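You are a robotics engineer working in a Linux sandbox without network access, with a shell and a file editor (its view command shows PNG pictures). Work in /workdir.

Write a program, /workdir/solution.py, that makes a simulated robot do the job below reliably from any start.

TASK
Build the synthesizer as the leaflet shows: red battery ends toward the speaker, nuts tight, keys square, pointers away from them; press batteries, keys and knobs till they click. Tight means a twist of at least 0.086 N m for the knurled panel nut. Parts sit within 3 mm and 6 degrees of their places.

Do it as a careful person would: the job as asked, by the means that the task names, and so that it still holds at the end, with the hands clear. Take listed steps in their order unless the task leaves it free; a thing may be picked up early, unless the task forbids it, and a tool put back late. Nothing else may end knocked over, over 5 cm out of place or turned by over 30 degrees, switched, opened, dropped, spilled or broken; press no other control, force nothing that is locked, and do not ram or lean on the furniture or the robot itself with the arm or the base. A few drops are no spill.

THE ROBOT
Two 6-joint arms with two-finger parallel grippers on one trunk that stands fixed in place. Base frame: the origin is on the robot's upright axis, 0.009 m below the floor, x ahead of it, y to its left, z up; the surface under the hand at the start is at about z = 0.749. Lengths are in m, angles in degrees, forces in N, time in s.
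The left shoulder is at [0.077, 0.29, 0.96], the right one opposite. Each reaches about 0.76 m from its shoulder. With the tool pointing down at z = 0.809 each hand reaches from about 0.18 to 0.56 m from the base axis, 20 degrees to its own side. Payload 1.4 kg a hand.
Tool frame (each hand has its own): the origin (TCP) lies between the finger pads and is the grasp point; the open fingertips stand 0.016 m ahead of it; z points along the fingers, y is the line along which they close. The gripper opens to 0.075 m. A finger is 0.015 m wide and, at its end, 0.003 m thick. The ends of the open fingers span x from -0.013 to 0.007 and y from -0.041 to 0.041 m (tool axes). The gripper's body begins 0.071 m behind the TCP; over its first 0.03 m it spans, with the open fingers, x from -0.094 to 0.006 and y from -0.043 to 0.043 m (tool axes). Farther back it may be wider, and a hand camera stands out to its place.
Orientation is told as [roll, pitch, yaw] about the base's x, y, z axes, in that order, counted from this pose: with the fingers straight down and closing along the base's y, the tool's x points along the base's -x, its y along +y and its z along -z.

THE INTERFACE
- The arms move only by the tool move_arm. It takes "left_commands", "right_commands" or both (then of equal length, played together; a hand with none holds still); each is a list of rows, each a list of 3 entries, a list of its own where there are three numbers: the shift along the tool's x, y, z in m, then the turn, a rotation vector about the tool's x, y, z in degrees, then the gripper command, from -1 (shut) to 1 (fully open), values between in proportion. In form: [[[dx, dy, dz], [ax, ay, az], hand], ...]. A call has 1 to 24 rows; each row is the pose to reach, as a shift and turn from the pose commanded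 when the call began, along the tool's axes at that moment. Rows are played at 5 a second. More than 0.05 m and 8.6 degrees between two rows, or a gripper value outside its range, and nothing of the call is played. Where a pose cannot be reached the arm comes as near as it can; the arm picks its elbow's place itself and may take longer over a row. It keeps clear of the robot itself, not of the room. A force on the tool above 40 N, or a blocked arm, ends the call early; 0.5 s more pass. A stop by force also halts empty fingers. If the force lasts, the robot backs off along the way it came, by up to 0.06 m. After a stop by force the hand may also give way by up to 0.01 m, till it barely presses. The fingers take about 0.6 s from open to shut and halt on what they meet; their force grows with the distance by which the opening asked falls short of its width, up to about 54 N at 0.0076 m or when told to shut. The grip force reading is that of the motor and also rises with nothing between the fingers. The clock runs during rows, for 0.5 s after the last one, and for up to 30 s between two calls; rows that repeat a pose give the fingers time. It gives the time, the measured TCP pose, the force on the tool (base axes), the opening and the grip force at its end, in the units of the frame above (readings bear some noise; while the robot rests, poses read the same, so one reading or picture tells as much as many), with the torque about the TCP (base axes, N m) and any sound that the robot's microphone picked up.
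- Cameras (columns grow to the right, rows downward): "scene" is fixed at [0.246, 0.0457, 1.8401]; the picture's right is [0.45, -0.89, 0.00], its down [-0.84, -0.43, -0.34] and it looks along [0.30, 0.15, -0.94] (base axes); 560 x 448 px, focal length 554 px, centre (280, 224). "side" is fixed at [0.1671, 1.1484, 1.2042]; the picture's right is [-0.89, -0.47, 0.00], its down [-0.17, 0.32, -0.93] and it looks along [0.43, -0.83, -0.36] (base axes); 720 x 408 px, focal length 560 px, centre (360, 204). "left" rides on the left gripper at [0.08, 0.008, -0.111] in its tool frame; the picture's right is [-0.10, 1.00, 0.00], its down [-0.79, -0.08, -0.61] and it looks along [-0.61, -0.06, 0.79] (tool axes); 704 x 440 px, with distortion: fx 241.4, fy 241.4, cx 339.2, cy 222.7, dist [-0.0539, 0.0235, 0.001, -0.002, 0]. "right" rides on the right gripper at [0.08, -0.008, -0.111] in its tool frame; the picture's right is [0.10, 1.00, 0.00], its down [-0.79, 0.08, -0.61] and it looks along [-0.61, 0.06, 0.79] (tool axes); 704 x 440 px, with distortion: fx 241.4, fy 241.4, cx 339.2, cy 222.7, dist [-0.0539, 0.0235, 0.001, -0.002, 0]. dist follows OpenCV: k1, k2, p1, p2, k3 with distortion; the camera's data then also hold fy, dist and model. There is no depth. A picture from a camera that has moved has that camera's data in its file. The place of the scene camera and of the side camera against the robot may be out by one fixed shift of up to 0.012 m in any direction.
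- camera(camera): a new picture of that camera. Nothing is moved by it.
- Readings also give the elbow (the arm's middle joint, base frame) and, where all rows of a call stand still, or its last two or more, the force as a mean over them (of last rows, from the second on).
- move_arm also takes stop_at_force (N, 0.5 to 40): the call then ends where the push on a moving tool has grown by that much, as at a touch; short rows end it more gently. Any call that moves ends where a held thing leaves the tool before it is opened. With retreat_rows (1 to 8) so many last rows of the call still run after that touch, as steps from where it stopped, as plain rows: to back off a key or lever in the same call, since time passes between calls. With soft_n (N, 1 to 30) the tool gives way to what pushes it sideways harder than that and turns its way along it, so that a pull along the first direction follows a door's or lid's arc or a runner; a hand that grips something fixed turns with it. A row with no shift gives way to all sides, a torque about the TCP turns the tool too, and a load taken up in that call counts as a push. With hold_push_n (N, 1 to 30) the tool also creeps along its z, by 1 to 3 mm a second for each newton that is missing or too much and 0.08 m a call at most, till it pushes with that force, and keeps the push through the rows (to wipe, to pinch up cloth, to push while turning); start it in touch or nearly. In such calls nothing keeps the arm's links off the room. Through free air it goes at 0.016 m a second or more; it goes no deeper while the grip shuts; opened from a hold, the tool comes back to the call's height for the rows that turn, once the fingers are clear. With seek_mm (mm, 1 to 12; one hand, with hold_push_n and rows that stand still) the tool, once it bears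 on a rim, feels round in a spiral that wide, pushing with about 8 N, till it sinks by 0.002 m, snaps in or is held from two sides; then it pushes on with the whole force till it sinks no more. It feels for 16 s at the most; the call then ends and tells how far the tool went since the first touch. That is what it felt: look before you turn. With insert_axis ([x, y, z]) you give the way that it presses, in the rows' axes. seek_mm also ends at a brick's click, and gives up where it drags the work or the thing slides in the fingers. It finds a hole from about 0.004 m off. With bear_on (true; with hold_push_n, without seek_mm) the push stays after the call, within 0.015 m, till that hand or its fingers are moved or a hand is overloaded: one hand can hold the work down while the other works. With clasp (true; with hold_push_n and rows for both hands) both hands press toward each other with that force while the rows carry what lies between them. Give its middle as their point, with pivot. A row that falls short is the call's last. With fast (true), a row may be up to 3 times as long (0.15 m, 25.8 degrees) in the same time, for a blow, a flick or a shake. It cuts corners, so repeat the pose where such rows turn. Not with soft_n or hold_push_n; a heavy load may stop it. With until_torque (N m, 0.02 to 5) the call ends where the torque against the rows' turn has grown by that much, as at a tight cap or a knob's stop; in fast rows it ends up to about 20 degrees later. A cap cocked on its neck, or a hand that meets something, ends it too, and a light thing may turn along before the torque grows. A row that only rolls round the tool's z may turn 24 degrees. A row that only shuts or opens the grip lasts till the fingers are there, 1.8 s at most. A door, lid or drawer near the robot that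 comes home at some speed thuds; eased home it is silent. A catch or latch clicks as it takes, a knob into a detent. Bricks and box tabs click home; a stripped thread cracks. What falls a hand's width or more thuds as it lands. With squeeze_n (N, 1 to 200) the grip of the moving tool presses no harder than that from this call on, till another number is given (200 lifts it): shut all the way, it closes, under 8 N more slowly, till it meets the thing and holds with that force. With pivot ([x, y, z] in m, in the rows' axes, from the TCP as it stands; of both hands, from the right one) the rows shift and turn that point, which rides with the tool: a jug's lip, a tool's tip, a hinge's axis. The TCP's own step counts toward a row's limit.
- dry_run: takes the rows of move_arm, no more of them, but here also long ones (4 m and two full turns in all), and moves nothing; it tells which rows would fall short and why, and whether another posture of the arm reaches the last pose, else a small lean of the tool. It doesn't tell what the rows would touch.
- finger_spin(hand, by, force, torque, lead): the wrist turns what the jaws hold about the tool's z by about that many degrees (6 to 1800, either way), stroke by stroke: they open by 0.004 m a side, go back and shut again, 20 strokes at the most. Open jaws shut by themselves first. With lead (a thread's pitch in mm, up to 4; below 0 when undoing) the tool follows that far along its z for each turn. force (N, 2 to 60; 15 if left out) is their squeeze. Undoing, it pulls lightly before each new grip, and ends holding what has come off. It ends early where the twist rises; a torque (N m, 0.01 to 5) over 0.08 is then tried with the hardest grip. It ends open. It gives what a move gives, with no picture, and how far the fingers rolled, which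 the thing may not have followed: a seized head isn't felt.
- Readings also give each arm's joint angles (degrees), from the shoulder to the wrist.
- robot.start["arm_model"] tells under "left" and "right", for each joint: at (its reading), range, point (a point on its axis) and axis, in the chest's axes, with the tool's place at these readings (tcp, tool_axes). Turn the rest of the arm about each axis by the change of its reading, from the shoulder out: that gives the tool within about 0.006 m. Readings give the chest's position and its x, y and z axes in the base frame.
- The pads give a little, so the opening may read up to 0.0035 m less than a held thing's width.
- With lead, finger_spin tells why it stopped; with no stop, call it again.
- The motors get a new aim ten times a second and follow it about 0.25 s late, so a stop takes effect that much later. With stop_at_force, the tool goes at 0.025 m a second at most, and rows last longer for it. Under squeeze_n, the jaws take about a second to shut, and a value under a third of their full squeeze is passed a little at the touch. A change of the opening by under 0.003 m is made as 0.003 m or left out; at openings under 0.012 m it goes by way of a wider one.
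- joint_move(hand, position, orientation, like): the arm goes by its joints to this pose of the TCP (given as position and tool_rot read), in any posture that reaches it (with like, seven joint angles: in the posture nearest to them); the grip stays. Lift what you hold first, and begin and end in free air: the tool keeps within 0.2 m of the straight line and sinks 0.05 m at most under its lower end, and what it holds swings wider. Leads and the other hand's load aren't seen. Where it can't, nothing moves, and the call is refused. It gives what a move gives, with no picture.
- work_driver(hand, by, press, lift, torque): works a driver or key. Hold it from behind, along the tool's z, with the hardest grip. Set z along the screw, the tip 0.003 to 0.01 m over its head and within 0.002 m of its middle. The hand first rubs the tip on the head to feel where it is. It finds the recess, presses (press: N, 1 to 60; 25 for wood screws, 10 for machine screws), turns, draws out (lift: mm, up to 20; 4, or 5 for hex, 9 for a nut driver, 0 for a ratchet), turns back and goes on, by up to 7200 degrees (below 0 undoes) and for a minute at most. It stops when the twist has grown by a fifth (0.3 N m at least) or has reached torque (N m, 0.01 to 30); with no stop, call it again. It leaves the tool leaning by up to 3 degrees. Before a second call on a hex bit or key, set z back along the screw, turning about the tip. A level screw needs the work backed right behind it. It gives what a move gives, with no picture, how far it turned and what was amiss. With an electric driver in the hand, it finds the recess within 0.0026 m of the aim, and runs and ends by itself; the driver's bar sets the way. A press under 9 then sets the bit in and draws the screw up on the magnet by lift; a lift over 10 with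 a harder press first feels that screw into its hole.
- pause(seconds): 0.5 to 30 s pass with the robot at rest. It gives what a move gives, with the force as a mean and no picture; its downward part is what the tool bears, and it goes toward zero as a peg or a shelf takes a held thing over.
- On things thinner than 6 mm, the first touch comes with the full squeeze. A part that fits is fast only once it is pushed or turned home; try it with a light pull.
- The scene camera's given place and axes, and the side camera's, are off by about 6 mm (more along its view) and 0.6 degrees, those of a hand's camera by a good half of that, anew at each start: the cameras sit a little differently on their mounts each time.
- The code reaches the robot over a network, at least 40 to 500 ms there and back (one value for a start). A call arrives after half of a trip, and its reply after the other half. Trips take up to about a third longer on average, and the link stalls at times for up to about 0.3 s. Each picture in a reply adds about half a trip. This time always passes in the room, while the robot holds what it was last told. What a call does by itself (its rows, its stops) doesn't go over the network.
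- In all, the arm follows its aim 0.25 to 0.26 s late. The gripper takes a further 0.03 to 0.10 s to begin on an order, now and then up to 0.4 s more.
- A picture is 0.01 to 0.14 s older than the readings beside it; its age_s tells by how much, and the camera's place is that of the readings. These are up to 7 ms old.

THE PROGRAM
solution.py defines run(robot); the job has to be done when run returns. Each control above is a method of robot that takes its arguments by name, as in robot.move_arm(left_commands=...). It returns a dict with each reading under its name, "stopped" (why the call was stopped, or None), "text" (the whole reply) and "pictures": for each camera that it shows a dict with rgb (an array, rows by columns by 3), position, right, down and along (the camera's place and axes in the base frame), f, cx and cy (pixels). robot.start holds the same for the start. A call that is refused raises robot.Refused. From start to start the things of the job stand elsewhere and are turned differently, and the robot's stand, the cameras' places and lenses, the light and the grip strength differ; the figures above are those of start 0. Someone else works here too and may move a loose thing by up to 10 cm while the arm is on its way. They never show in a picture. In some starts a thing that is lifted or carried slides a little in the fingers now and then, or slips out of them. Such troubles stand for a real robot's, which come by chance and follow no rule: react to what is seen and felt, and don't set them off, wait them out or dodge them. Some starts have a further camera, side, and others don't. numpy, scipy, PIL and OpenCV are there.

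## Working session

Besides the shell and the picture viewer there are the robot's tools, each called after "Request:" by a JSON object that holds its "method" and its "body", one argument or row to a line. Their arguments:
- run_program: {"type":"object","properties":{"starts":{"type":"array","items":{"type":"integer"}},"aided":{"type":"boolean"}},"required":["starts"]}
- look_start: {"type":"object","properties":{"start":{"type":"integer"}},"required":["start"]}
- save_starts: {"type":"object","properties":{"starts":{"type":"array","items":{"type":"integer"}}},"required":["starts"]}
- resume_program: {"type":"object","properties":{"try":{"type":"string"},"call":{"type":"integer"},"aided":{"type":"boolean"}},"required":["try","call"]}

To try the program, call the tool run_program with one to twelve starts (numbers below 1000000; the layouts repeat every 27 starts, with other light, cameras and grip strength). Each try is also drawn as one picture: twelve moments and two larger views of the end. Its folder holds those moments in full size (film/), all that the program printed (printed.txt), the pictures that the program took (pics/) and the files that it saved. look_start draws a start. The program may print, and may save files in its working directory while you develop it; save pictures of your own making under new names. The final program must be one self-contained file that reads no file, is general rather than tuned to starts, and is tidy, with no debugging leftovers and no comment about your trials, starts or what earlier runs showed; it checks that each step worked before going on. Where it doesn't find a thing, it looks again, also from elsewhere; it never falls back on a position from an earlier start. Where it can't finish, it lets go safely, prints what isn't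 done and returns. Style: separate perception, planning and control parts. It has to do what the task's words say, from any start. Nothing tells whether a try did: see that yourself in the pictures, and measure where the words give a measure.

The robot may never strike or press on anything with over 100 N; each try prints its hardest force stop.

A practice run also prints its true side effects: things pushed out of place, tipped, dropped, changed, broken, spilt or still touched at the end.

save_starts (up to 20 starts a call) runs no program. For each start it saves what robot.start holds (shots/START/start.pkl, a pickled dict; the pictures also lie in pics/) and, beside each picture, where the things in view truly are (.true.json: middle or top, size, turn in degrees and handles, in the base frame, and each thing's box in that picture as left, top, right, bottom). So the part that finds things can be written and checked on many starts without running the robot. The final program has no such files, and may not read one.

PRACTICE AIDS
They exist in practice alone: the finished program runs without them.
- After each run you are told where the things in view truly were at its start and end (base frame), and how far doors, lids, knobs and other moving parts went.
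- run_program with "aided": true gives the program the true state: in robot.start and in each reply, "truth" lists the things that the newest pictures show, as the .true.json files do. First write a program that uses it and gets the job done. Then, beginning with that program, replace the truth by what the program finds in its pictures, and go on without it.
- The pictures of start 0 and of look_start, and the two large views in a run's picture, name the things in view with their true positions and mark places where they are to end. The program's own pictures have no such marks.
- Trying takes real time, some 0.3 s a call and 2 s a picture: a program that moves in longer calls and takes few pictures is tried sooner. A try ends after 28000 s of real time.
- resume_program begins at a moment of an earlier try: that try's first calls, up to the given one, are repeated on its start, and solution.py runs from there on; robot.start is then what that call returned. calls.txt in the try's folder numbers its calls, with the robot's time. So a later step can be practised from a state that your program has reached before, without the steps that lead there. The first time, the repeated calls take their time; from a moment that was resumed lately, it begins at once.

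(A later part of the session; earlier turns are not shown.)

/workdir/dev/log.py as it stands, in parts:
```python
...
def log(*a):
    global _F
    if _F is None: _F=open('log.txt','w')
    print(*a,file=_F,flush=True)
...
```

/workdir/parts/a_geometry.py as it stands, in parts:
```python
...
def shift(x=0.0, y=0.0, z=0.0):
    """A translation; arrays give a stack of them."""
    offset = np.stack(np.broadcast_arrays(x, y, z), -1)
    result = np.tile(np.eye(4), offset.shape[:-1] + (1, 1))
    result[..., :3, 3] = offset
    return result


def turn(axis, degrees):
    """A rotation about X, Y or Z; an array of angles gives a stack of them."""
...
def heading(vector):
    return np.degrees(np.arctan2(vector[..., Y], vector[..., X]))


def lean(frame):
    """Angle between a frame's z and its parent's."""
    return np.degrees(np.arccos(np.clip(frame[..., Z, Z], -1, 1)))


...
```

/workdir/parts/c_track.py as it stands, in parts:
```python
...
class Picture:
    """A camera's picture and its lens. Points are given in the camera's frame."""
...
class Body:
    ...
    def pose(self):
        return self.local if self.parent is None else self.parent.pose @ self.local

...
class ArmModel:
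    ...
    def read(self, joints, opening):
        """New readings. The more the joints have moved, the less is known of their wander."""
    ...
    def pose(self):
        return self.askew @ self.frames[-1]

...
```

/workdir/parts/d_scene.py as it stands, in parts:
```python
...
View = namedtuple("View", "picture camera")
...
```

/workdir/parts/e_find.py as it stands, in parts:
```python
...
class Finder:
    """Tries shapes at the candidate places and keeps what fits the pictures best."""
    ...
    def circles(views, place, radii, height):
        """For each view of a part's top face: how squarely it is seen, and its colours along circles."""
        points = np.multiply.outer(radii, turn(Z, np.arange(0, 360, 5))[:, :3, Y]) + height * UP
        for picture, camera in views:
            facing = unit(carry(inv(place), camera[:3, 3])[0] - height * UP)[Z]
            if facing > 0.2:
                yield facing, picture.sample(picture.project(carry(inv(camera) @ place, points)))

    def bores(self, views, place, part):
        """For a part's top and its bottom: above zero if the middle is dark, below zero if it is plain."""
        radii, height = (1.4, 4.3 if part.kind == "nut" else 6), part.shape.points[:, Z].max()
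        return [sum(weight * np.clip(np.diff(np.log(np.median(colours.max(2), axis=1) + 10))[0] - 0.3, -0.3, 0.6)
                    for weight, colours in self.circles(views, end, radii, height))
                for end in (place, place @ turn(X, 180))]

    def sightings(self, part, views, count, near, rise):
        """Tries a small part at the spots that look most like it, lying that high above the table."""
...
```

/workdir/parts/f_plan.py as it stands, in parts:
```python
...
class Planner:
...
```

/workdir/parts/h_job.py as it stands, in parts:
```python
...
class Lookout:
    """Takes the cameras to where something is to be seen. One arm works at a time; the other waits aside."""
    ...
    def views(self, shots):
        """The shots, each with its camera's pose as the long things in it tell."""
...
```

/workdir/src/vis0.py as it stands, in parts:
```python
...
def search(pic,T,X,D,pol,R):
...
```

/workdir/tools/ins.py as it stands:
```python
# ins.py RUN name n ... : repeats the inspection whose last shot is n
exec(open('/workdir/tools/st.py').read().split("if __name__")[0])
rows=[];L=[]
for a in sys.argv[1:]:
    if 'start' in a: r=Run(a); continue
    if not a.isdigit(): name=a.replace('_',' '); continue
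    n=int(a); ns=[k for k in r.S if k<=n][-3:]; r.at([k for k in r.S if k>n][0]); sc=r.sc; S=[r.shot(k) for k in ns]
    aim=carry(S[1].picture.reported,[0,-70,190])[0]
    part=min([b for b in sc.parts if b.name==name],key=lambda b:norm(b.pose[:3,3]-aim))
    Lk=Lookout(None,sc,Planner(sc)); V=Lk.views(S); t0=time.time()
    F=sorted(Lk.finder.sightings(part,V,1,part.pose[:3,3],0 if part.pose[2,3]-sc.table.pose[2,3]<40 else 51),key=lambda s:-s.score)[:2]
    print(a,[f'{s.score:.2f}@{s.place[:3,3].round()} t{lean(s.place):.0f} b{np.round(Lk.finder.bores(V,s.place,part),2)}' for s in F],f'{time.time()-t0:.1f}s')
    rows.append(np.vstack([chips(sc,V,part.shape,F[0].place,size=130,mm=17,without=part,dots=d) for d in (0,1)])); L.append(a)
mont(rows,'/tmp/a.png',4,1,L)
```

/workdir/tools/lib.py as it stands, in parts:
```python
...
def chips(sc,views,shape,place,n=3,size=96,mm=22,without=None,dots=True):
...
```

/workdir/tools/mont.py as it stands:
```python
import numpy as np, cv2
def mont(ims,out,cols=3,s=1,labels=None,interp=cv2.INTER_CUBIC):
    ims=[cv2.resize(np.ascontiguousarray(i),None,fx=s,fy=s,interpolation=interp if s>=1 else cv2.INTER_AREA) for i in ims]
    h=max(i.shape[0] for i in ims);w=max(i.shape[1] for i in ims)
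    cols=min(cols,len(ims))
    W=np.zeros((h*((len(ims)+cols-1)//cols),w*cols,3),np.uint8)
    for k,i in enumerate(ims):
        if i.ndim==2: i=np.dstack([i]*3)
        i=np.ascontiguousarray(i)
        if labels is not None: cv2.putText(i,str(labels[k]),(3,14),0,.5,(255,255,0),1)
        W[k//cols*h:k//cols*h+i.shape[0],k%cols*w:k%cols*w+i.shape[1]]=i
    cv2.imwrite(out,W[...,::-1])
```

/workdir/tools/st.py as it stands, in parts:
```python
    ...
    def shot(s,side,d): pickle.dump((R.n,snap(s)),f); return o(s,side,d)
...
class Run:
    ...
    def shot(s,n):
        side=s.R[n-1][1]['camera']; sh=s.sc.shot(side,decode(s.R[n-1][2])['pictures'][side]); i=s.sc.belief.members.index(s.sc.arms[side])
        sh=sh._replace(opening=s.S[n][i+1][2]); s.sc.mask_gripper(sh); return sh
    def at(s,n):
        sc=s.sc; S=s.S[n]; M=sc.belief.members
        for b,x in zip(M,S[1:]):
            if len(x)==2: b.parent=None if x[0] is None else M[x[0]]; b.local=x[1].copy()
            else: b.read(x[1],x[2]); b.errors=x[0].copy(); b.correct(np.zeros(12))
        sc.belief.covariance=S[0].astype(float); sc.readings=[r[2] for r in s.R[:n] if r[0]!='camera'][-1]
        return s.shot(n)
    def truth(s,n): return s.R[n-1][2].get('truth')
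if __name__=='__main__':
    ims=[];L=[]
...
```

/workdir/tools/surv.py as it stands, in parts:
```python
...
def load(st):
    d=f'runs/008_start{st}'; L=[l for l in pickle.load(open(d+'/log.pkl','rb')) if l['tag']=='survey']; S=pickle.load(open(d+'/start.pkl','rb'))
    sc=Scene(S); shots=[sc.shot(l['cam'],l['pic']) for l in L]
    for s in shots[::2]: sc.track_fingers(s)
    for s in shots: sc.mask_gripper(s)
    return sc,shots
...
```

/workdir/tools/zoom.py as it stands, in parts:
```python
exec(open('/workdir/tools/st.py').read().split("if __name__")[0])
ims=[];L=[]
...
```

```bash
cd /workdir && cat parts/f_plan.py
```

```text
# =============================================================================
# Planning: which hand takes a part how, and whether it is set down on the way
# =============================================================================

JOINT_LOW, JOINT_HIGH = np.array([-100, -60, 27, -86, -86, -115]), np.array([100, 112, 160, 86, 86, 115])
# Corners of camera and gripper, and the wrist, as balls in the tool's frame: x, y, z, radius.
OUTERMOST = np.array([[102, 20, -136, 0], [102, -20, -136, 0], [-94, 43, -71, 0], [-94, -43, -71, 0], [-44, 0, -166, 28]])
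CHEST_FRONT = 175
INWARD_SWING = 67
TABLE_BEFORE_TRAYS = 150
WISHED_STATIONS = np.array([(300, 0), (400, 300), (400, -300)])
# How far off its seat the panel rests on top of the stems instead of sinking over them.
BETWEEN_HOLES = (-60, -12, 12, 60)
JAW_PLAY = 12
HOVER = 35

# grips: tool poses in the part's frame; eased: the same, no flatter than the table allows;
# clumsy: the further cost of fitting the part with that grip.
Grasps = namedtuple("Grasps", "grips eased width opening cost clumsy")
Move = namedtuple("Move", "cost side grasp goal final")


def pinches(places, width, cost=0.0, steepest=50, overlap=4.5, play=JAW_PLAY, clumsy=0.0):
    """Grasps that close along the y of each place, from all tilts about that line."""
    tilts = np.arange(-steepest, steepest + 1, 5 if steepest <= 60 else 10)
    grips, eased = (combine(places, turn(Y, angles), FINGERS_DOWN, shift(z=overlap - FINGERTIP))
                    for angles in (tilts, tilts if steepest <= 60 else tilts.clip(-38, 38)))
    cost = np.add.outer(np.broadcast_to(cost, len(places)), (abs(tilts) - 45).clip(0) / 10 + 2 * (abs(tilts) > 65)).ravel()
    width, opening, clumsy = (np.repeat(np.broadcast_to(value, len(places)), len(tilts))
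                              for value in (width, min(width + play, 75), clumsy))
    return Grasps(grips, eased, width, opening, cost, clumsy)


@functools.cache
def grasps_for(kind):
    round_about, square, both_ways = (turn(Z, np.arange(0, 360, step)) for step in (15, 90, 180))
    if kind == "plinth":
        families = [pinches(combine(shift(HOLDERS[1] + 17, 0, 26.5), both_ways), 21, steepest=30)]
    elif kind == "battery":
        rolls = np.arange(-30, 31, 10)
        families = [pinches(combine(turn(X, rolls), shift(z=1), both_ways), 14, np.repeat(abs(rolls) / 15, 2)),
                    pinches(combine(shift(z=1), turn(Z, [90, 270])), 50, 3, clumsy=np.inf)]
    elif kind == "board":
        switches = combine(shift([-40, 0, 40], -14, 8.5), square)
        stems = combine(shift(*np.transpose(KEY_PLACES + list(KNOB_PLACES.values())), 17), round_about)
        families = [pinches(switches, 13.4, abs(switches[:, X, 3]) / 30, 55, clumsy=abs(switches[:, X, 3]) / 13),
                    pinches(stems, 6, 3 + abs(stems[:, X, 3]) / 15, 55, play=16, clumsy=3)]
    elif kind == "panel":
        rolled = [shift(y=29 * np.sign(roll)) @ turn(X, roll) @ shift(y=-29 * np.sign(roll)) for roll in range(-8, 9, 4)]
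        places = combine(shift(np.arange(-100, 101, 20), 0, 3), rolled, both_ways)
        flat = pinches(combine(shift(np.arange(-60, 61, 10), 0, 0.5), both_ways), 58, steepest=25, overlap=0)
        slant, off_centre = abs(flat.grips[:, Z, X]), abs(flat.grips[:, X, 3])
        off_floor = shift(z=5.6 * slant) @ flat.grips
        families = [pinches(places, 58, (places[:, X, 3] / 55) ** 2 + lean(places) / 4, 50, overlap=6),
                    flat._replace(grips=off_floor, eased=off_floor, cost=(2 + (off_centre / 40) ** 2) * (1 + 3 * slant))]
    elif kind == "speaker":
        families = [pinches(combine(shift(z=4.5), round_about), 40, steepest=150, overlap=2.5)]
    else:
        families = [pinches(square if kind == "key" else round_about, 17.5, steepest=150, overlap=2.5)]
    return Grasps(*(np.concatenate(field) for field in zip(*families)))


def shortlist(cost):
    """The cheapest few, and a sample of the others that aren't much dearer."""
    order = np.argsort(cost)
    others = order[30:][cost[order[30:]] < cost.min() + 7]
    return np.r_[order[:30], others[::len(others) // 30 + 1]]


def pick_out(grasps, which):
    return Grasps(*(field[which] for field in grasps))


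class Planner:
    RELAY_COST, PROPPING_COST = 1.8, 2.5

    def __init__(self, scene):
        self.scene = scene
        self.obstructed = []

    def strain(self, side, tools):
        """How near tool poses bring an arm to its limits; inf where it can't go."""
        joints = self.scene.arms[side].reading_for(tools)
        room = np.nan_to_num(np.minimum(joints - JOINT_LOW, JOINT_HIGH - joints), nan=-1)
        room[..., 0] = np.minimum(room[..., 0], 3 * (INWARD_SWING + joints[..., 0] * np.sign(SHOULDERS[side][Y])))
        hindmost = (carry(inv(self.scene.arms[side].askew) @ tools, OUTERMOST[:, :3])[..., X] - OUTERMOST[:, 3]).min(-1)
        cost = np.exp(-room.clip(0) / 10).sum(-1) + ((75 - joints[..., 2]).clip(0) / 30) ** 2
        return np.where((room.min(-1) > 0) & (hindmost > CHEST_FRONT), cost, np.inf)

    def crowding(self, tools, openings, without):
        """How near the open hand comes to things at these poses; inf where more than a fingertip would meet them."""
        points, room = hand_points(openings)
        gap = self.scene.gaps(carry(tools, points).reshape(-1, 3), 14, without).reshape(room.shape) - room
        cost = 0.05 * np.exp(-gap.clip(0) / 2).sum(1) + 10 * (0.3 - gap.min(1)).clip(0)
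        return np.where(((gap < 0) & (room > 2)).any(1), np.inf, cost)

    def effort(self, side, places, grips, openings, without, steep):
        """The cost of holding a part with each grip (columns) at each place (rows)."""
        tools = combine(places, grips)
        cost = self.strain(side, tools) + (np.degrees(np.arccos(-tools[:, Z, Z].clip(-1, 1))) / steep) ** 2
        cost[tools[:, Z, Z] > -0.5] = np.inf
        able = np.isfinite(cost)
        cost[able] += self.crowding(tools[able], np.resize(openings, len(tools))[able], without)
        return cost.reshape(-1, len(grips))

    def free_room(self, without, over_low_things=False):
        """A function that tells how far points lie from the nearest thing, tray rim or edge of the table."""
        cell, corner = 4, SEARCHED[0]

        def cells(points):
            return np.rint((points[..., :2] - corner) / cell).astype(np.int32)

        free = np.zeros(cells(SEARCHED[1])[::-1], np.uint8)
        rims = [carry(tray.pose @ shift(-ahead), tray.shape.solids[0].points)
                for ahead in (0, TABLE_BEFORE_TRAYS) for tray in self.scene.trays if tray.parent]
        cv2.fillConvexPoly(free, cv2.convexHull(cells(np.vstack(rims))), 1)
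        for body in self.scene.known(without):
            for solid in body.shape.solids:
                is_floor = body.kind == "tray" and solid.colour != "pine"
                if not over_low_things or body.kind in LONG_KINDS and not is_floor:
                    cv2.drawContours(free, [cv2.convexHull(cells(carry(body.pose, solid.points)))], 0, 0, 1 if is_floor else -1)
        for points in self.obstructed:
            cv2.fillConvexPoly(free, cv2.convexHull(cells(points)), 0)
        room = cell * cv2.distanceTransform(np.pad(free[1:-1, 1:-1], 1), cv2.DIST_L2, 3).T
        return lambda points: room[tuple(np.moveaxis(cells(points).clip(0, np.subtract(room.shape, 1)), -1, 0))]

    def spots(self, part, yaw, room):
        """Upright poses all over the table for a part with this yaw, and the room that each has around it."""
        x, y = np.mgrid[220:560:12, -420:620:12].reshape(2, -1)
        low, high = part.shape.points.min(0), part.shape.points.max(0)
        places = shift(x, y, self.scene.floor(np.c_[x, y], part) - low[Z]) @ turn(Z, yaw)
        footprint = itertools.product(*(np.linspace(a, b, 2 + int((b - a) / 25)) for a, b in zip(low[:2], high)), [0])
        return places, room(carry(places, list(footprint))).min(1)

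    def stations(self, part, over_low_things=False):
        """Free poses to set a part down at, before either arm and between the two."""
        room, result = self.free_room(part, over_low_things), []
        for yaw in range(0, 360, 30):
            places, margin = self.spots(part, yaw, room)
            cost = norm(places[:, :2, 3] - WISHED_STATIONS[:, None], axis=2) + 4 * (45 - margin).clip(0) + 1000 * (margin < 16)
            result += [places[index] for index in np.unique(cost.argmin(1)) if margin[index] >= 16]
        return np.reshape([self.propped(part, place) for place in result] if over_low_things else result, (-1, 4, 4))

    def propped(self, part, place):
        """A flat part's place, raised onto the highest thing under it."""
        slab = part.shape.solids[0].points
        tops = [carry(body.pose, body.shape.points)[:, Z].max() for body in self.scene.known(part) if body.kind not in LONG_KINDS
                and in_bounds(carry(inv(place), body.pose[:3, 3])[:, :2], slab[:, :2], body.shape.radius)[0]]
        return shift(z=max([*tops, *self.scene.floor(carry(place, slab), part)]) - place[Z, 3]) @ place

    def work_places(self):
        """Poses for the plinth, best first, at which both hands reach its parts and can stand over its studs."""
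        plinth = self.scene.plinth
        room, options = self.free_room(plinth), []
        for yaw in range(-135, -44, 15):
            places, margin = self.spots(plinth, yaw, room)
            marks = carry(places, [[STUDS[0], 0, 0], [STUDS[1], 0, 0], [0, 0, 0]])[..., :2]
            left, right = (norm(marks - shoulder[:2], axis=2) for shoulder in SHOULDERS.values())
            cost = (10 * (np.minimum(left, right) - 420).clip(0).sum(1) + 3 * (left[:, 2] - 400).clip(0) + right[:, 2]
                    + 10 * (290 - marks[..., X]).clip(0).sum(1) + 6 * (45 - margin).clip(0) + 1000 * (margin < 16))
            options.append((cost.min() + 2 * abs(yaw + 90), places[cost.argmin()]))
        options.sort(key=lambda option: option[0])
        return np.array([place for cost, place in options if cost < options[0][0] + 40])

    def next_move(self, part, goals, shunned=()):
        """The cheapest way to bring a part to one of its goals, or else to a station from which that is easier."""
        grasps = grasps_for(part.kind)
        take, seat, moves = {}, {}, []
        steep = 22 if part.shape.radius > 20 else 14
        camera_heights = (grasps.grips @ self.scene.mounts["left"])[:, Z, 3]
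        clumsy = grasps.clumsy + ((110 - camera_heights).clip(0) / 20) ** 2
        for side in SHOULDERS:
            take[side] = self.effort(side, part.pose, grasps.grips, grasps.opening, None, 45)[0] + grasps.cost
            for tool in shunned:
                take[side] += 4 * np.exp(-3 * ((part.pose @ grasps.grips - tool)[:, :3, :3] ** 2).sum((1, 2)))
            seat[side] = self.effort(side, shift(z=2) @ goals, grasps.grips, grasps.opening - 4, part, steep) + clumsy
            moves.append(self.cheapest(side, grasps, goals, take[side] + seat[side] + 5 * (lean(part.pose) > 15), True))
        if min(move.cost for move in moves) > self.RELAY_COST + 1:
            moves += self.relays(part, take, {side: seat[side].min(0) + grasps.cost for side in SHOULDERS})
        return min(moves, key=lambda move: move.cost)

    def relays(self, part, take, finish):
        """Each hand's best move to a station, given what each grasp costs now and at the goal."""
        grasps, stations, board = grasps_for(part.kind), self.stations(part), self.scene.board
        if part is self.scene.panel:
            stations = np.vstack([stations, board.pose @ shift(BETWEEN_HOLES, 0, board.shape.points[:, Z].max())])
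        level = len(stations)
        if part.kind in RESTS:
            stations = np.vstack([stations, self.stations(part, True)])
        if not len(stations):
            return
        onward = np.full(len(stations), 30.0)
        for side in SHOULDERS:
            best = shortlist(finish[side])
            retake = self.effort(side, stations, grasps.grips[best], grasps.opening[best], part, 45)
            onward = np.minimum(onward, (retake + finish[side][best]).min(1))
        onward[level:] += self.PROPPING_COST
        for side in SHOULDERS:
            best = shortlist(take[side])
            lay = self.effort(side, stations, grasps.eased[best], grasps.opening[best], part, 60)
            total = take[side][best] + lay + onward[:, None] + self.RELAY_COST
            yield self.cheapest(side, pick_out(grasps, best), stations, total, False)

    def cost_from(self, place, part, goals):
        """What the next move would cost if the part lay at that place."""
        was, part.local = part.local, inv(part.parent.pose) @ place
        cost = self.next_move(part, goals).cost
        part.local = was
        return cost

    def set_aside(self, part, taken):
        """Where a held part goes after a setback: back where it was taken, or a flat one to the handiest free place."""
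        if part.kind in RESTS:
            stations = self.stations(part)
            cost = self.effort(taken.side, stations, taken.grasp.grips[None], taken.grasp.opening, part, 60)
            if np.isfinite(cost).any():
                return taken._replace(goal=stations[cost.argmin()])
        return taken

    def drag(self, part, goals, distance):
        """How a corner of the shut fingertips, set into a hole, draws the panel nearer and turns it toward the arm.

        The cost is mostly that of the move that follows.
        """
        moves = []
        for side, shoulder in SHOULDERS.items():
            end, edge = unit(carry(inv(part.pose), shoulder)[0, :2])
            step = shift(distance * end, distance * edge) @ turn(Z, 8.5 * np.tanh(6 * end * edge))
            swung = part.pose @ np.array([np.eye(4), step, step @ step])
            x, y = np.transpose([hole for hole in [*KEY_PLACES, *KNOB_PLACES.values()] if hole[X] * np.sign(end) > 50])
            places = combine(shift(x, y, 3), turn(Z, range(0, 360, 15)))
            touches = pinches(places, 0, 4 * (places[:, Y, 3] * edge > 0), overlap=0, play=0)
            touches = touches._replace(grips=touches.grips @ shift(5.3 * np.sign(touches.grips[:, Z, X].round(3))))
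            cost = self.effort(side, swung[:2], touches.grips, 0, part, 60).sum(0) + touches.cost
            after = min(self.cost_from(swung[1], part, goals), self.cost_from(swung[2], part, goals) + 1.5, 30)
            moves.append(self.cheapest(side, touches, swung[1:], 0.3 * cost[None] + after, False))
        return min(moves, key=lambda move: move.cost)

    def fingertips_on(self, part):
        """How shut fingertips best stand on the top of a part."""
        top = shift(*part.pose[:2, 3], carry(part.pose, part.shape.solids[0].points)[:, Z].max())[None]
        touches = pinches(turn(Z, range(0, 360, 15)), 0, steepest=20, overlap=-1.5, play=0)
        moves = []
        for side, shoulder in SHOULDERS.items():
            askew = abs(wrapped(heading(-touches.grips[:, :3, X]) - heading(top[0, :3, 3] - shoulder)))
            cost = self.effort(side, top, touches.grips, 0, part, 10) + askew / 60 + norm(top[0, :3, 3] - shoulder) / 200
            moves.append(self.cheapest(side, touches, top, cost, True))
        return min(moves, key=lambda move: move.cost)

    def beside(self, side, tool, height):
        """A tool pose near this one at which a long load, that much higher, doesn't hide the plinth from the camera."""
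        across = self.scene.plinth.pose[:3, Y]
        offsets = np.outer([55, 40, -55, -40, 25, -25, 0], across) * (-1 if across @ tool[:3, X] > 0.3 else 1)
        tools = shift(*offsets.T) @ tool
        return tools[np.argmin(self.strain(side, shift(z=height) @ tools).clip(0, 9) + np.arange(len(tools)) / 2)]

    def vantage(self, side, target, swing, slant):
        """A tool pose from which the camera sees a point well, about that far aside and off the vertical; and its cost."""
        height = max(self.scene.table.pose[Z, 3] + 100, target[Z] + 65)
        above = shift(*target[:2], height) @ turn(Z, heading(target - SHOULDERS[side]))
        x, y = np.mgrid[-240:61:20, -100:101:20].reshape(2, -1)
        tools = combine(above, shift(x, y), turn(Z, range(-80, 81, 20)), turn(Y, range(-32, 9, 8)), FINGERS_DOWN)
        tools = np.vstack([tools, combine(above, shift(x, y), turn(Y, [-30, -15]), turn(Z, [-45, 45]), FINGERS_DOWN)])
        cameras = tools @ self.scene.mounts[side]
        seen = carry(inv(cameras), target)[:, 0]
        wanted = (above @ turn(Z, swing) @ turn(Y, -slant))[:3, Z]
        cost = (self.strain(side, tools) + norm(seen, axis=1) / 100 + 3 * norm(unit(cameras[:, :3, 3] - target) - wanted, axis=1)
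                + 2 * norm(unit(seen)[:, :2] - [0, -0.35], axis=1) + 20 * (abs(unit(seen)[:, Y] + 0.36) - 0.16).clip(0))
        return cost.min(), tools[cost.argmin()]

    @staticmethod
    def cheapest(side, grasps, places, cost, final):
        place, grasp = np.unravel_index(cost.argmin(), cost.shape)
        return Move(cost[place, grasp], side, pick_out(grasps, grasp), places[place], final)
```

```bash
cd /workdir && python tools/ins.py 026_start80 key 752 772 814 1035
```

```text
752 ['0.27@[ 377. -164.  769.] t0 b[-0.66  0.  ]', '0.23@[ 413. -175.  769.] t50 b[-0.45  0.  ]'] 1.4s
772 [] 0.0sTraceback (most recent call last):
  File "/workdir/tools/ins.py", line 13, in <module>
    rows.append(np.vstack([chips(sc,V,part.shape,F[0].place,size=130,mm=17,without=part,dots=d) for d in (0,1)])); L.append(a)
                                                 ~^^^
IndexError: list index out of range
```

View /tmp/a.png

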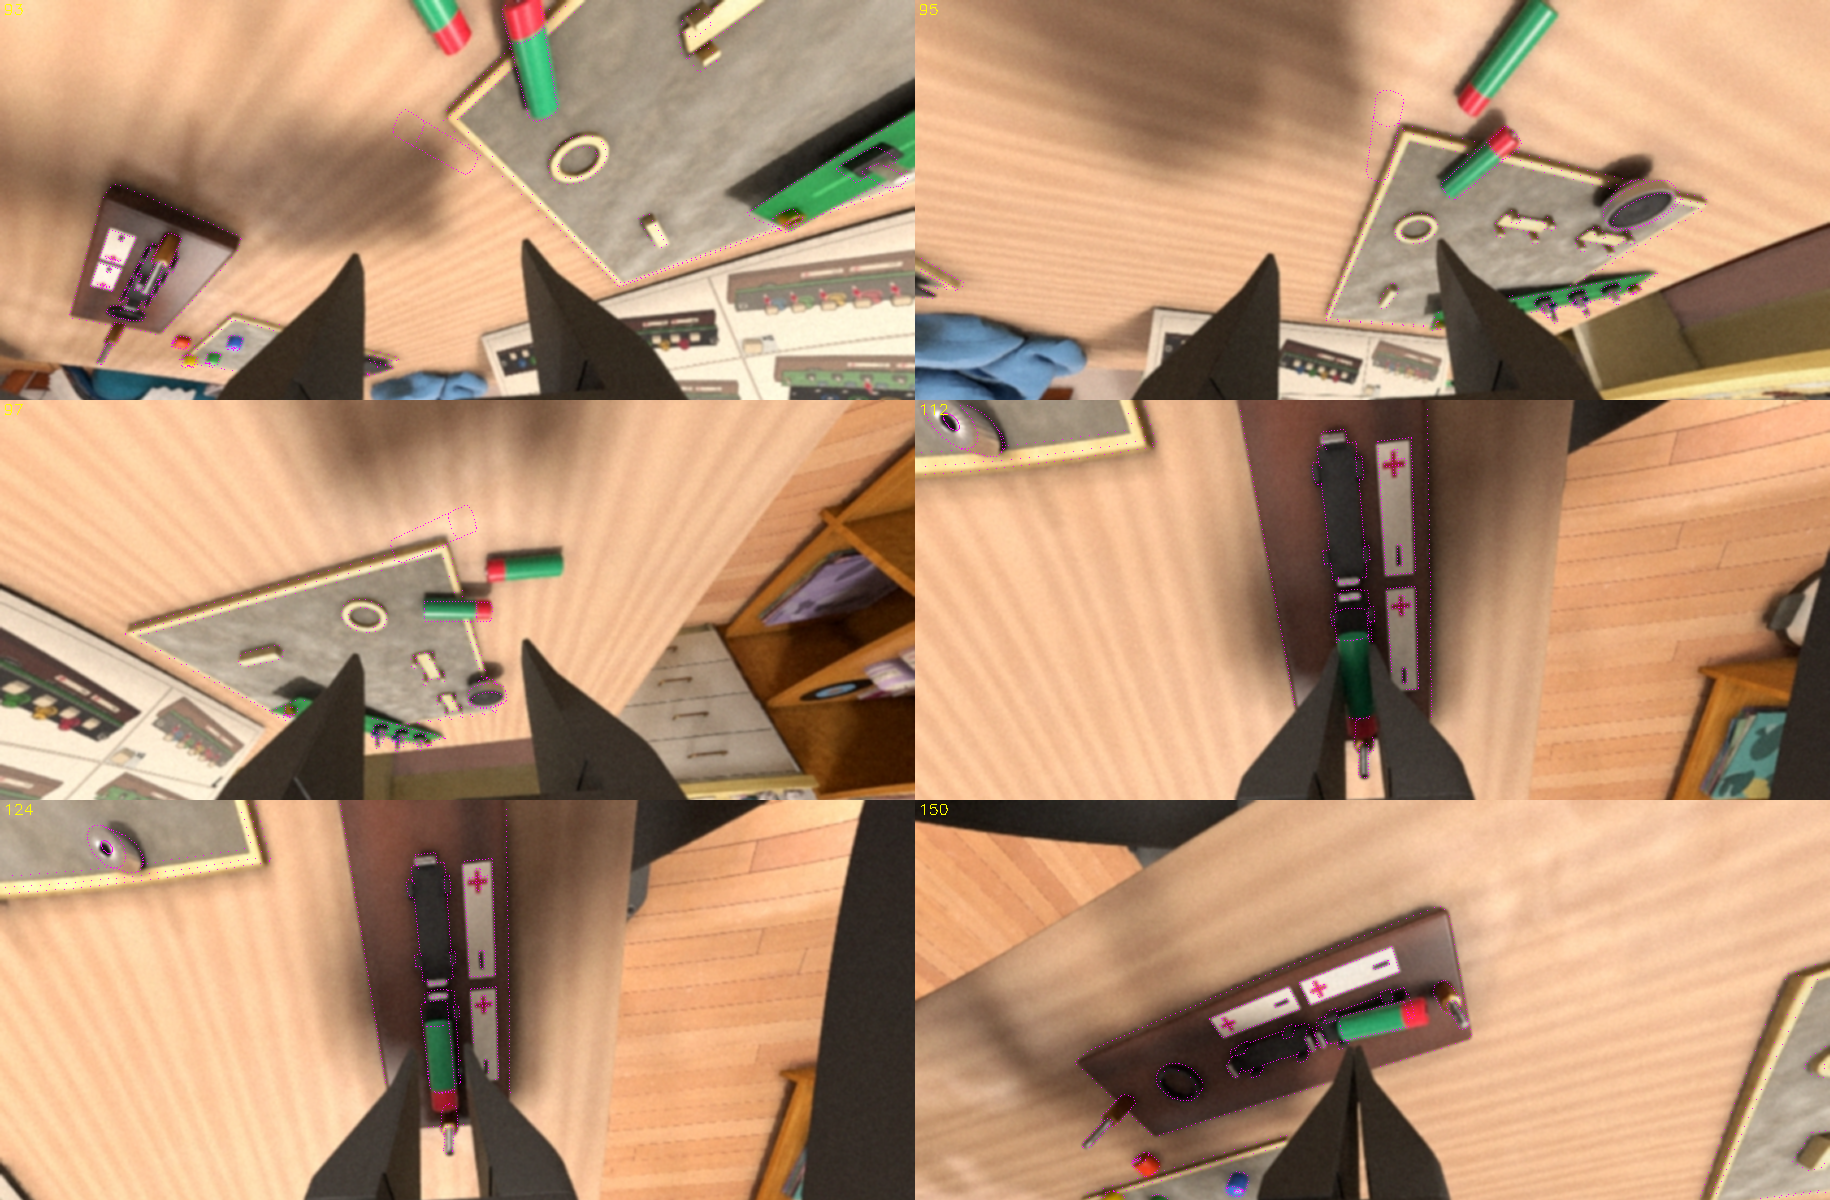

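```bash
cd /workdir && cat > tools/ins2.py <<'EOF'
# ins2.py RUN name x y n ... : the part nearest to x y, in the three shots ending at n
exec(open('/workdir/tools/st.py').read().split("if __name__")[0])
r=Run(sys.argv[1]); name=sys.argv[2].replace('_',' '); xy=np.array(sys.argv[3:5],float); rows=[];L=[]
for a in sys.argv[5:]:
    n=int(a); ns=[k for k in r.S if k<=n][-3:]; r.at([k for k in r.S if k>n][0]); sc=r.sc; S=[r.shot(k) for k in ns]
    part=min([b for b in sc.parts if b.name==name],key=lambda b:norm(b.pose[:2,3]-xy))
    Lk=Lookout(None,sc,Planner(sc)); V=Lk.views(S); t0=time.time(); near=part.pose[:3,3]; par=part.parent; part.parent=None
    F=sorted(Lk.finder.sightings(part,V,1,near,0 if near[2]-sc.table.pose[2,3]<40 else 51),key=lambda s:-s.score)[:2]; part.parent=par
    print(a,[f'{s.score:.2f}@{s.place[:3,3].round()} t{lean(s.place):.0f} h{heading(s.place[:3,0]):.0f} b{np.round(Lk.finder.bores(V,s.place,part),2)}' for s in F],f'{time.time()-t0:.1f}s')
    rows.append(np.vstack([chips(sc,V,part.shape,F[0].place,size=150,mm=max(17,1.5*part.shape.radius),without=part,dots=d) for d in (0,1)])); L.append(a)
mont(rows,'/tmp/a.png',3,1,L)
EOF
python tools/ins2.py 026_start80 key 445 -140 752 772 793 814 855 1035
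```

```text
752 ['0.79@[ 432. -180.  768.] t180 h76 b[0.   0.68]', '0.27@[ 377. -164.  769.] t0 h77 b[-0.66  0.  ]'] 2.2s
772 ['0.63@[ 449. -131.  771.] t90 h-28 b[-0.19 -0.08]'] 0.3s
793 ['0.83@[ 449. -134.  768.] t180 h58 b[0.   1.49]'] 0.3s
814 ['0.61@[ 449. -131.  771.] t90 h-46 b[-0.2  0. ]', '-0.07@[ 550. -177.  754.] t0 h0 b[-0.62  0.  ]'] 0.6s
855 ['0.63@[ 448. -132.  771.] t90 h-55 b[-0.15  0.  ]', '0.26@[ 392. -139.  768.] t66 h-139 b[-0.34  0.  ]'] 1.0s
1035 ['0.60@[ 449. -131.  771.] t90 h-54 b[-0.15  0.  ]', '0.24@[ 407. -176.  768.] t63 h-90 b[-0.29  0.  ]'] 1.1s
```

View /tmp/a.png

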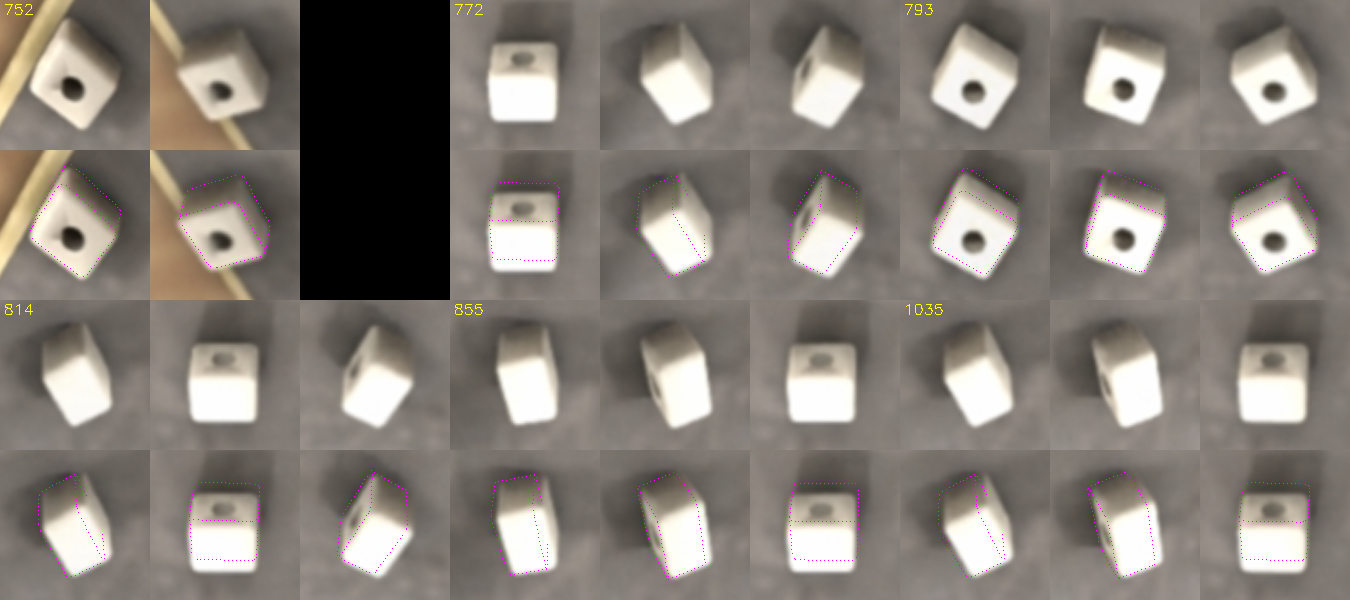

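```bash
cd /workdir && rm -rf runs/0*/pics; ls -d runs/*/replies.pkl | wc -l; ls runs/*/states.pkl | cut -d/ -f2 | tr '\n' ' '; grep -a -A12 '^> inspect .*\(knob\|key\)' runs/02[0-6]*/log.txt | grep -a 'sight' | grep -aE 'sight [a-z ]+ 0 0\...@[0-9,-]+t(8[0-9]|9[0-9]|1[0-9][0-9])' | cut -c1-110; sed -n 1,40p tools/replay.py
```

```text
22
023_start37 023_start40 023_start41 023_start42 023_start49 025_start44 025_start50 025_start51 025_start52 025_start53 025_start55 025_start63 026_start107 026_start44 026_start53 026_start71 026_start75 026_start76 026_start80 026_start82 026_start90 026_start98 runs/023_start42/log.txt-     sight green knob 0 0.77@324,16,t90
runs/025_start50/log.txt-     sight red knob 0 0.72@425,-265,t89
runs/025_start55/log.txt-     sight red knob 0 0.69@495,48,t90
runs/025_start63/log.txt-     sight blue knob 0 0.78@384,-284,t89
runs/025_start63/log.txt-     sight key 0 0.64@547,-332,t90 0.10@531,-325,t0
runs/026_start107/log.txt-     sight yellow knob 0 0.77@386,-39,t89 -0.15@394,-172,t0
runs/026_start44/log.txt-     sight red knob 0 0.57@488,-184,t90
runs/026_start53/log.txt-     sight yellow knob 0 0.83@385,-40,t89
runs/026_start53/log.txt-     sight yellow knob 0 0.80@384,-8,t90 0.14@386,-28,t90
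runs/026_start71/log.txt-     sight red knob 0 0.64@486,-186,t89
runs/026_start71/log.txt-     sight red knob 0 0.61@316,-22,t180
runs/026_start71/log.txt-     sight red knob 0 0.69@338,240,t89
runs/026_start75/log.txt-     sight red knob 0 0.80@346,-99,t88 0.28@329,105,t90
runs/026_start75/log.txt-     sight red knob 0 0.77@347,-99,t89 0.26@331,104,t90
runs/026_start75/log.txt-     sight red knob 0 0.74@349,-99,t89
runs/026_start75/log.txt-     sight red knob 0 0.70@348,-99,t89
runs/026_start80/log.txt-     sight yellow knob 0 0.76@386,-40,t89
runs/026_start80/log.txt-     sight key 0 0.76@432,-180,t180 0.25@376,-161,t89
runs/026_start80/log.txt-     sight key 0 0.63@449,-131,t90
runs/026_start80/log.txt-     sight key 0 0.83@449,-134,t180 -0.10@416,-134,t0
runs/026_start80/log.txt-     sight key 0 0.61@449,-131,t90 -0.07@550,-177,t0
runs/026_start80/log.txt-     sight key 0 0.83@446,-133,t180 0.53@445,-134,t0
runs/026_start80/log.txt-     sight key 0 0.63@449,-132,t90 0.13@375,-143,t0
runs/026_start80/log.txt-     sight key 0 0.85@451,-131,t180 0.25@447,-137,t0
runs/026_start80/log.txt-     sight key 0 0.60@449,-131,t90 0.16@404,-175,t63
runs/026_start80/log.txt-     sight key 0 0.85@447,-136,t180
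runs/026_start80/log.txt-     sight key 0 0.60@447,-132,t90 0.17@605,-224,t90
runs/026_start80/log.txt-     sight key 0 0.82@448,-132,t180 0.27@378,-163,t0
runs/026_start80/log.txt-     sight key 0 0.62@449,-130,t90 0.25@402,-174,t62
runs/026_start80/log.txt-     sight key 0 0.84@459,-134,t180
runs/026_start80/log.txt-     sight key 0 0.61@449,-131,t90
runs/026_start80/log.txt-     sight key 0 0.83@462,-133,t180 0.22@610,-219,t90
runs/026_start82/log.txt-     sight red knob 0 0.69@494,45,t90
runs/026_start90/log.txt-     sight blue knob 0 0.76@384,-284,t89
runs/026_start90/log.txt-     sight key 0 0.61@548,-331,t90 0.01@518,-326,t90
runs/026_start98/log.txt-     sight red knob 0 0.66@488,-186,t90
exec(open('/workdir/tools/lib.py').read())
def records(run):
    f=open(f'/workdir/runs/{run}/replies.pkl','rb'); S=pickle.load(f); R=[]
    try:
        while 1: R.append(pickle.load(f))
    except Exception: pass
    return S,R
def decode(r): return {**r,'pictures':{c:{**p,'rgb':cv2.imdecode(p['rgb'],1)} for c,p in r['pictures'].items()}}
class End(BaseException): pass
class Fake:
    class Refused(Exception): pass
    def __init__(s,run,upto=10**9): s.start,s.R=records(run); s.R=s.R[:upto]; s.n=0; s.last=s.start
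    def __getattr__(s,name):
        def call(**kw):
            while name=='camera' and s.n<len(s.R) and s.R[s.n][0]!='camera': s.n+=1
            if s.n>=len(s.R): raise End
            if name!='camera' and s.R[s.n][0]=='camera': return s.last
            r=s.R[s.n][2]; s.n+=1
            if isinstance(r,str): raise s.Refused(r)
            if name!='camera': s.last=r
            return decode(r)
        return call
def dev(*names):
    for n in names: exec(compile(open(f'/workdir/dev/{n}.py').read(),n,'exec'),globals())
def replay(run,upto=10**9):
    os.chdir(f'/workdir/runs/{run}')
    try: main(Fake(run,upto))
    except End: pass
    finally: os.chdir('/workdir')
```

```bash
cd /workdir && cat > tools/bore.py <<'EOF'
# collects lying or upturned knobs and keys with their three views -> /tmp/bore.pkl
exec(open('/workdir/tools/st.py').read().split("if __name__")[0])
import re,glob
out=[]
for d in sorted(glob.glob('/workdir/runs/*/states.pkl')):
    run=d.split('/')[-2]; txt=open(d.replace('states.pkl','log.txt'),errors='ignore').read()
    cases=[]
    for blk in re.finditer(r'^> inspect ([a-z ]*(?:knob|key)) .*?^> \w+ .*?#(\d+)',txt,re.S|re.M):
        m=re.search(r'sight [a-z ]+ 0 (0\.\d\d)@(-?\d+),(-?\d+),t(\d+)',blk.group(0))
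        if m and int(m.group(4))>60 and float(m.group(1))>0.45: cases.append((blk.group(1).strip(),int(blk.group(2)),float(m.group(2)),float(m.group(3))))
    if not cases: continue
    r=Run(run)
    for name,n,x,y in cases[:5]:
        try:
            ns=[k for k in r.S if k<=n][-3:]; r.at([k for k in r.S if k>n][0]); sc=r.sc; S=[r.shot(k) for k in ns]
            part=min([b for b in sc.parts if b.name==name],key=lambda b:norm(b.pose[:2,3]-[x,y]))
            Lk=Lookout(None,sc,Planner(sc)); V=Lk.views(S); near=part.pose[:3,3]; par=part.parent; part.parent=None
            Lk.finder.oriented=lambda part,views,place: place
            F=sorted(Lk.finder.sightings(part,V,1,near,0 if near[2]-sc.table.pose[2,3]<40 else 51),key=lambda s:-s.score)[0]; part.parent=par
            out.append((run,n,name,F.place,V,chips(sc,V,part.shape,F.place,size=110,mm=16,without=part,dots=0)))
        except Exception as e: print(run,n,e)
import dill_free if False else None
EOF
sed -i '$d' tools/bore.py; cat >> tools/bore.py <<'EOF'
pickle.dump([(a,b,c,d,[(v.picture.__dict__,v.camera) for v in V],ch) for a,b,c,d,V,ch in out],open('/tmp/bore.pkl','wb'))
mont([o[-1] for o in out],'/tmp/a.png',5,1,[str(i) for i in range(len(out))])
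print(len(out))
EOF
time python tools/bore.py
```

```text
25
real	0m27.376s
user	0m25.096s
sys	0m2.149s
```

View /tmp/a.png

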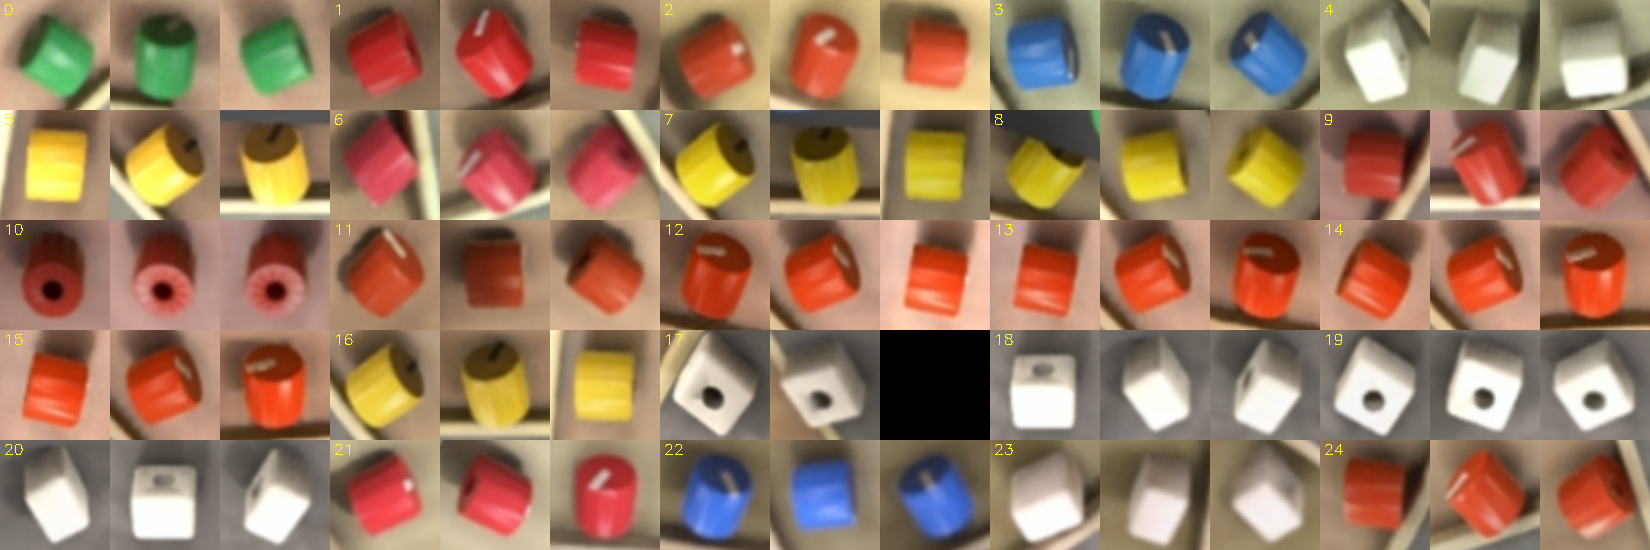

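```bash
cd /workdir && cat > /tmp/b2.py <<'EOF'
exec(open('/workdir/tools/lib.py').read())
D=pickle.load(open('/tmp/bore.pkl','rb'))
def pic(d): p=Picture.__new__(Picture); p.__dict__=d; return p
for i,(run,n,name,place,V,ch) in enumerate(D):
    V=[View(pic(d),c) for d,c in V]; s=f'{i:2d} {name[:6]:6s}'
    key=name=='key'
    other=place@shift(z=2.2*key)@turn(X,180)
    for end in (place,other):
        h=8.7 if key else 8.1; s+=' |'
        for (w,c),(_,st) in zip(Finder.circles(V,end,(1.4,4.3 if key else 6),h),Finder.circles(V,end,(3.5,5,6.5),h)):
            dark=np.diff(np.log(np.median(c.max(2),axis=1)+10))[0]
            a=np.log(st[...,1 if name=='red knob' else 0]+20).mean(0)*(-1 if name=='yellow knob' else 1)
            s+=f' f{w:.2f} d{dark:+.2f}'+(f' p{a.max()-np.median(a):.2f};' if not key else ';')
    print(s)
EOF
python /tmp/b2.py
```

```text
 0 green  | f0.36 d+0.14 p0.26; f0.53 d-0.02 p0.44; |
 1 red kn | f0.27 d+0.10 p0.12; | f0.43 d-0.01 p0.94;
 2 red kn | f0.53 d-0.05 p0.83; f0.28 d-0.08 p0.60; |
 3 blue k | f0.36 d-0.06 p0.69; f0.53 d-0.03 p0.81; f0.23 d-0.03 p0.29; |
 4 key    | f0.22 d+0.00; | f0.55 d+0.00;
 5 yellow | | f0.59 d+0.18 p0.54; f0.45 d+0.10 p0.57;
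 6 red kn | f0.44 d+0.15 p0.40; | f0.40 d+0.10 p0.45;
 7 yellow | | f0.57 d+0.09 p0.37; f0.44 d+0.13 p0.53;
 8 yellow | f0.34 d+0.23 p0.15; | f0.44 d+0.02 p0.25;
 9 red kn | f0.42 d-0.00 p0.12; | f0.39 d-0.07 p0.67;
10 red kn | f0.84 d+1.35 p0.21; f0.81 d+1.12 p0.31; f0.81 d+1.05 p0.23; |
11 red kn | f0.37 d-0.09 p0.72; | f0.36 d+0.41 p0.22;
12 red kn | f0.52 d-0.11 p0.77; f0.30 d+0.07 p0.43; |
13 red kn | f0.58 d-0.08 p0.75; f0.30 d+0.07 p0.51; |
14 red kn | f0.24 d+0.21 p0.27; | f0.58 d-0.06 p0.92; f0.30 d-0.14 p0.62;
15 red kn | f0.58 d-0.03 p0.80; f0.30 d-0.03 p0.52; |
16 yellow | | f0.55 d+0.15 p0.54; f0.37 d+0.18 p0.45;
17 key    | f0.75 d+0.59; f0.86 d+1.07; f0.96 d-0.00; |
18 key    | f0.26 d-0.04; | f0.26 d+0.15; f0.49 d-0.00;
19 key    | f0.84 d+0.82; f0.79 d+0.82; f0.85 d+0.79; |
20 key    | | f0.26 d+0.10; f0.48 d-0.09;
21 red kn | f0.60 d-0.08 p1.07; | f0.26 d+0.27 p0.18;
22 blue k | | f0.46 d-0.05 p0.67; f0.57 d-0.04 p0.76;
23 key    | f0.39 d+0.02; | f0.54 d-0.01;
24 red kn | f0.40 d+0.12 p0.18; | f0.35 d-0.10 p0.59;
```

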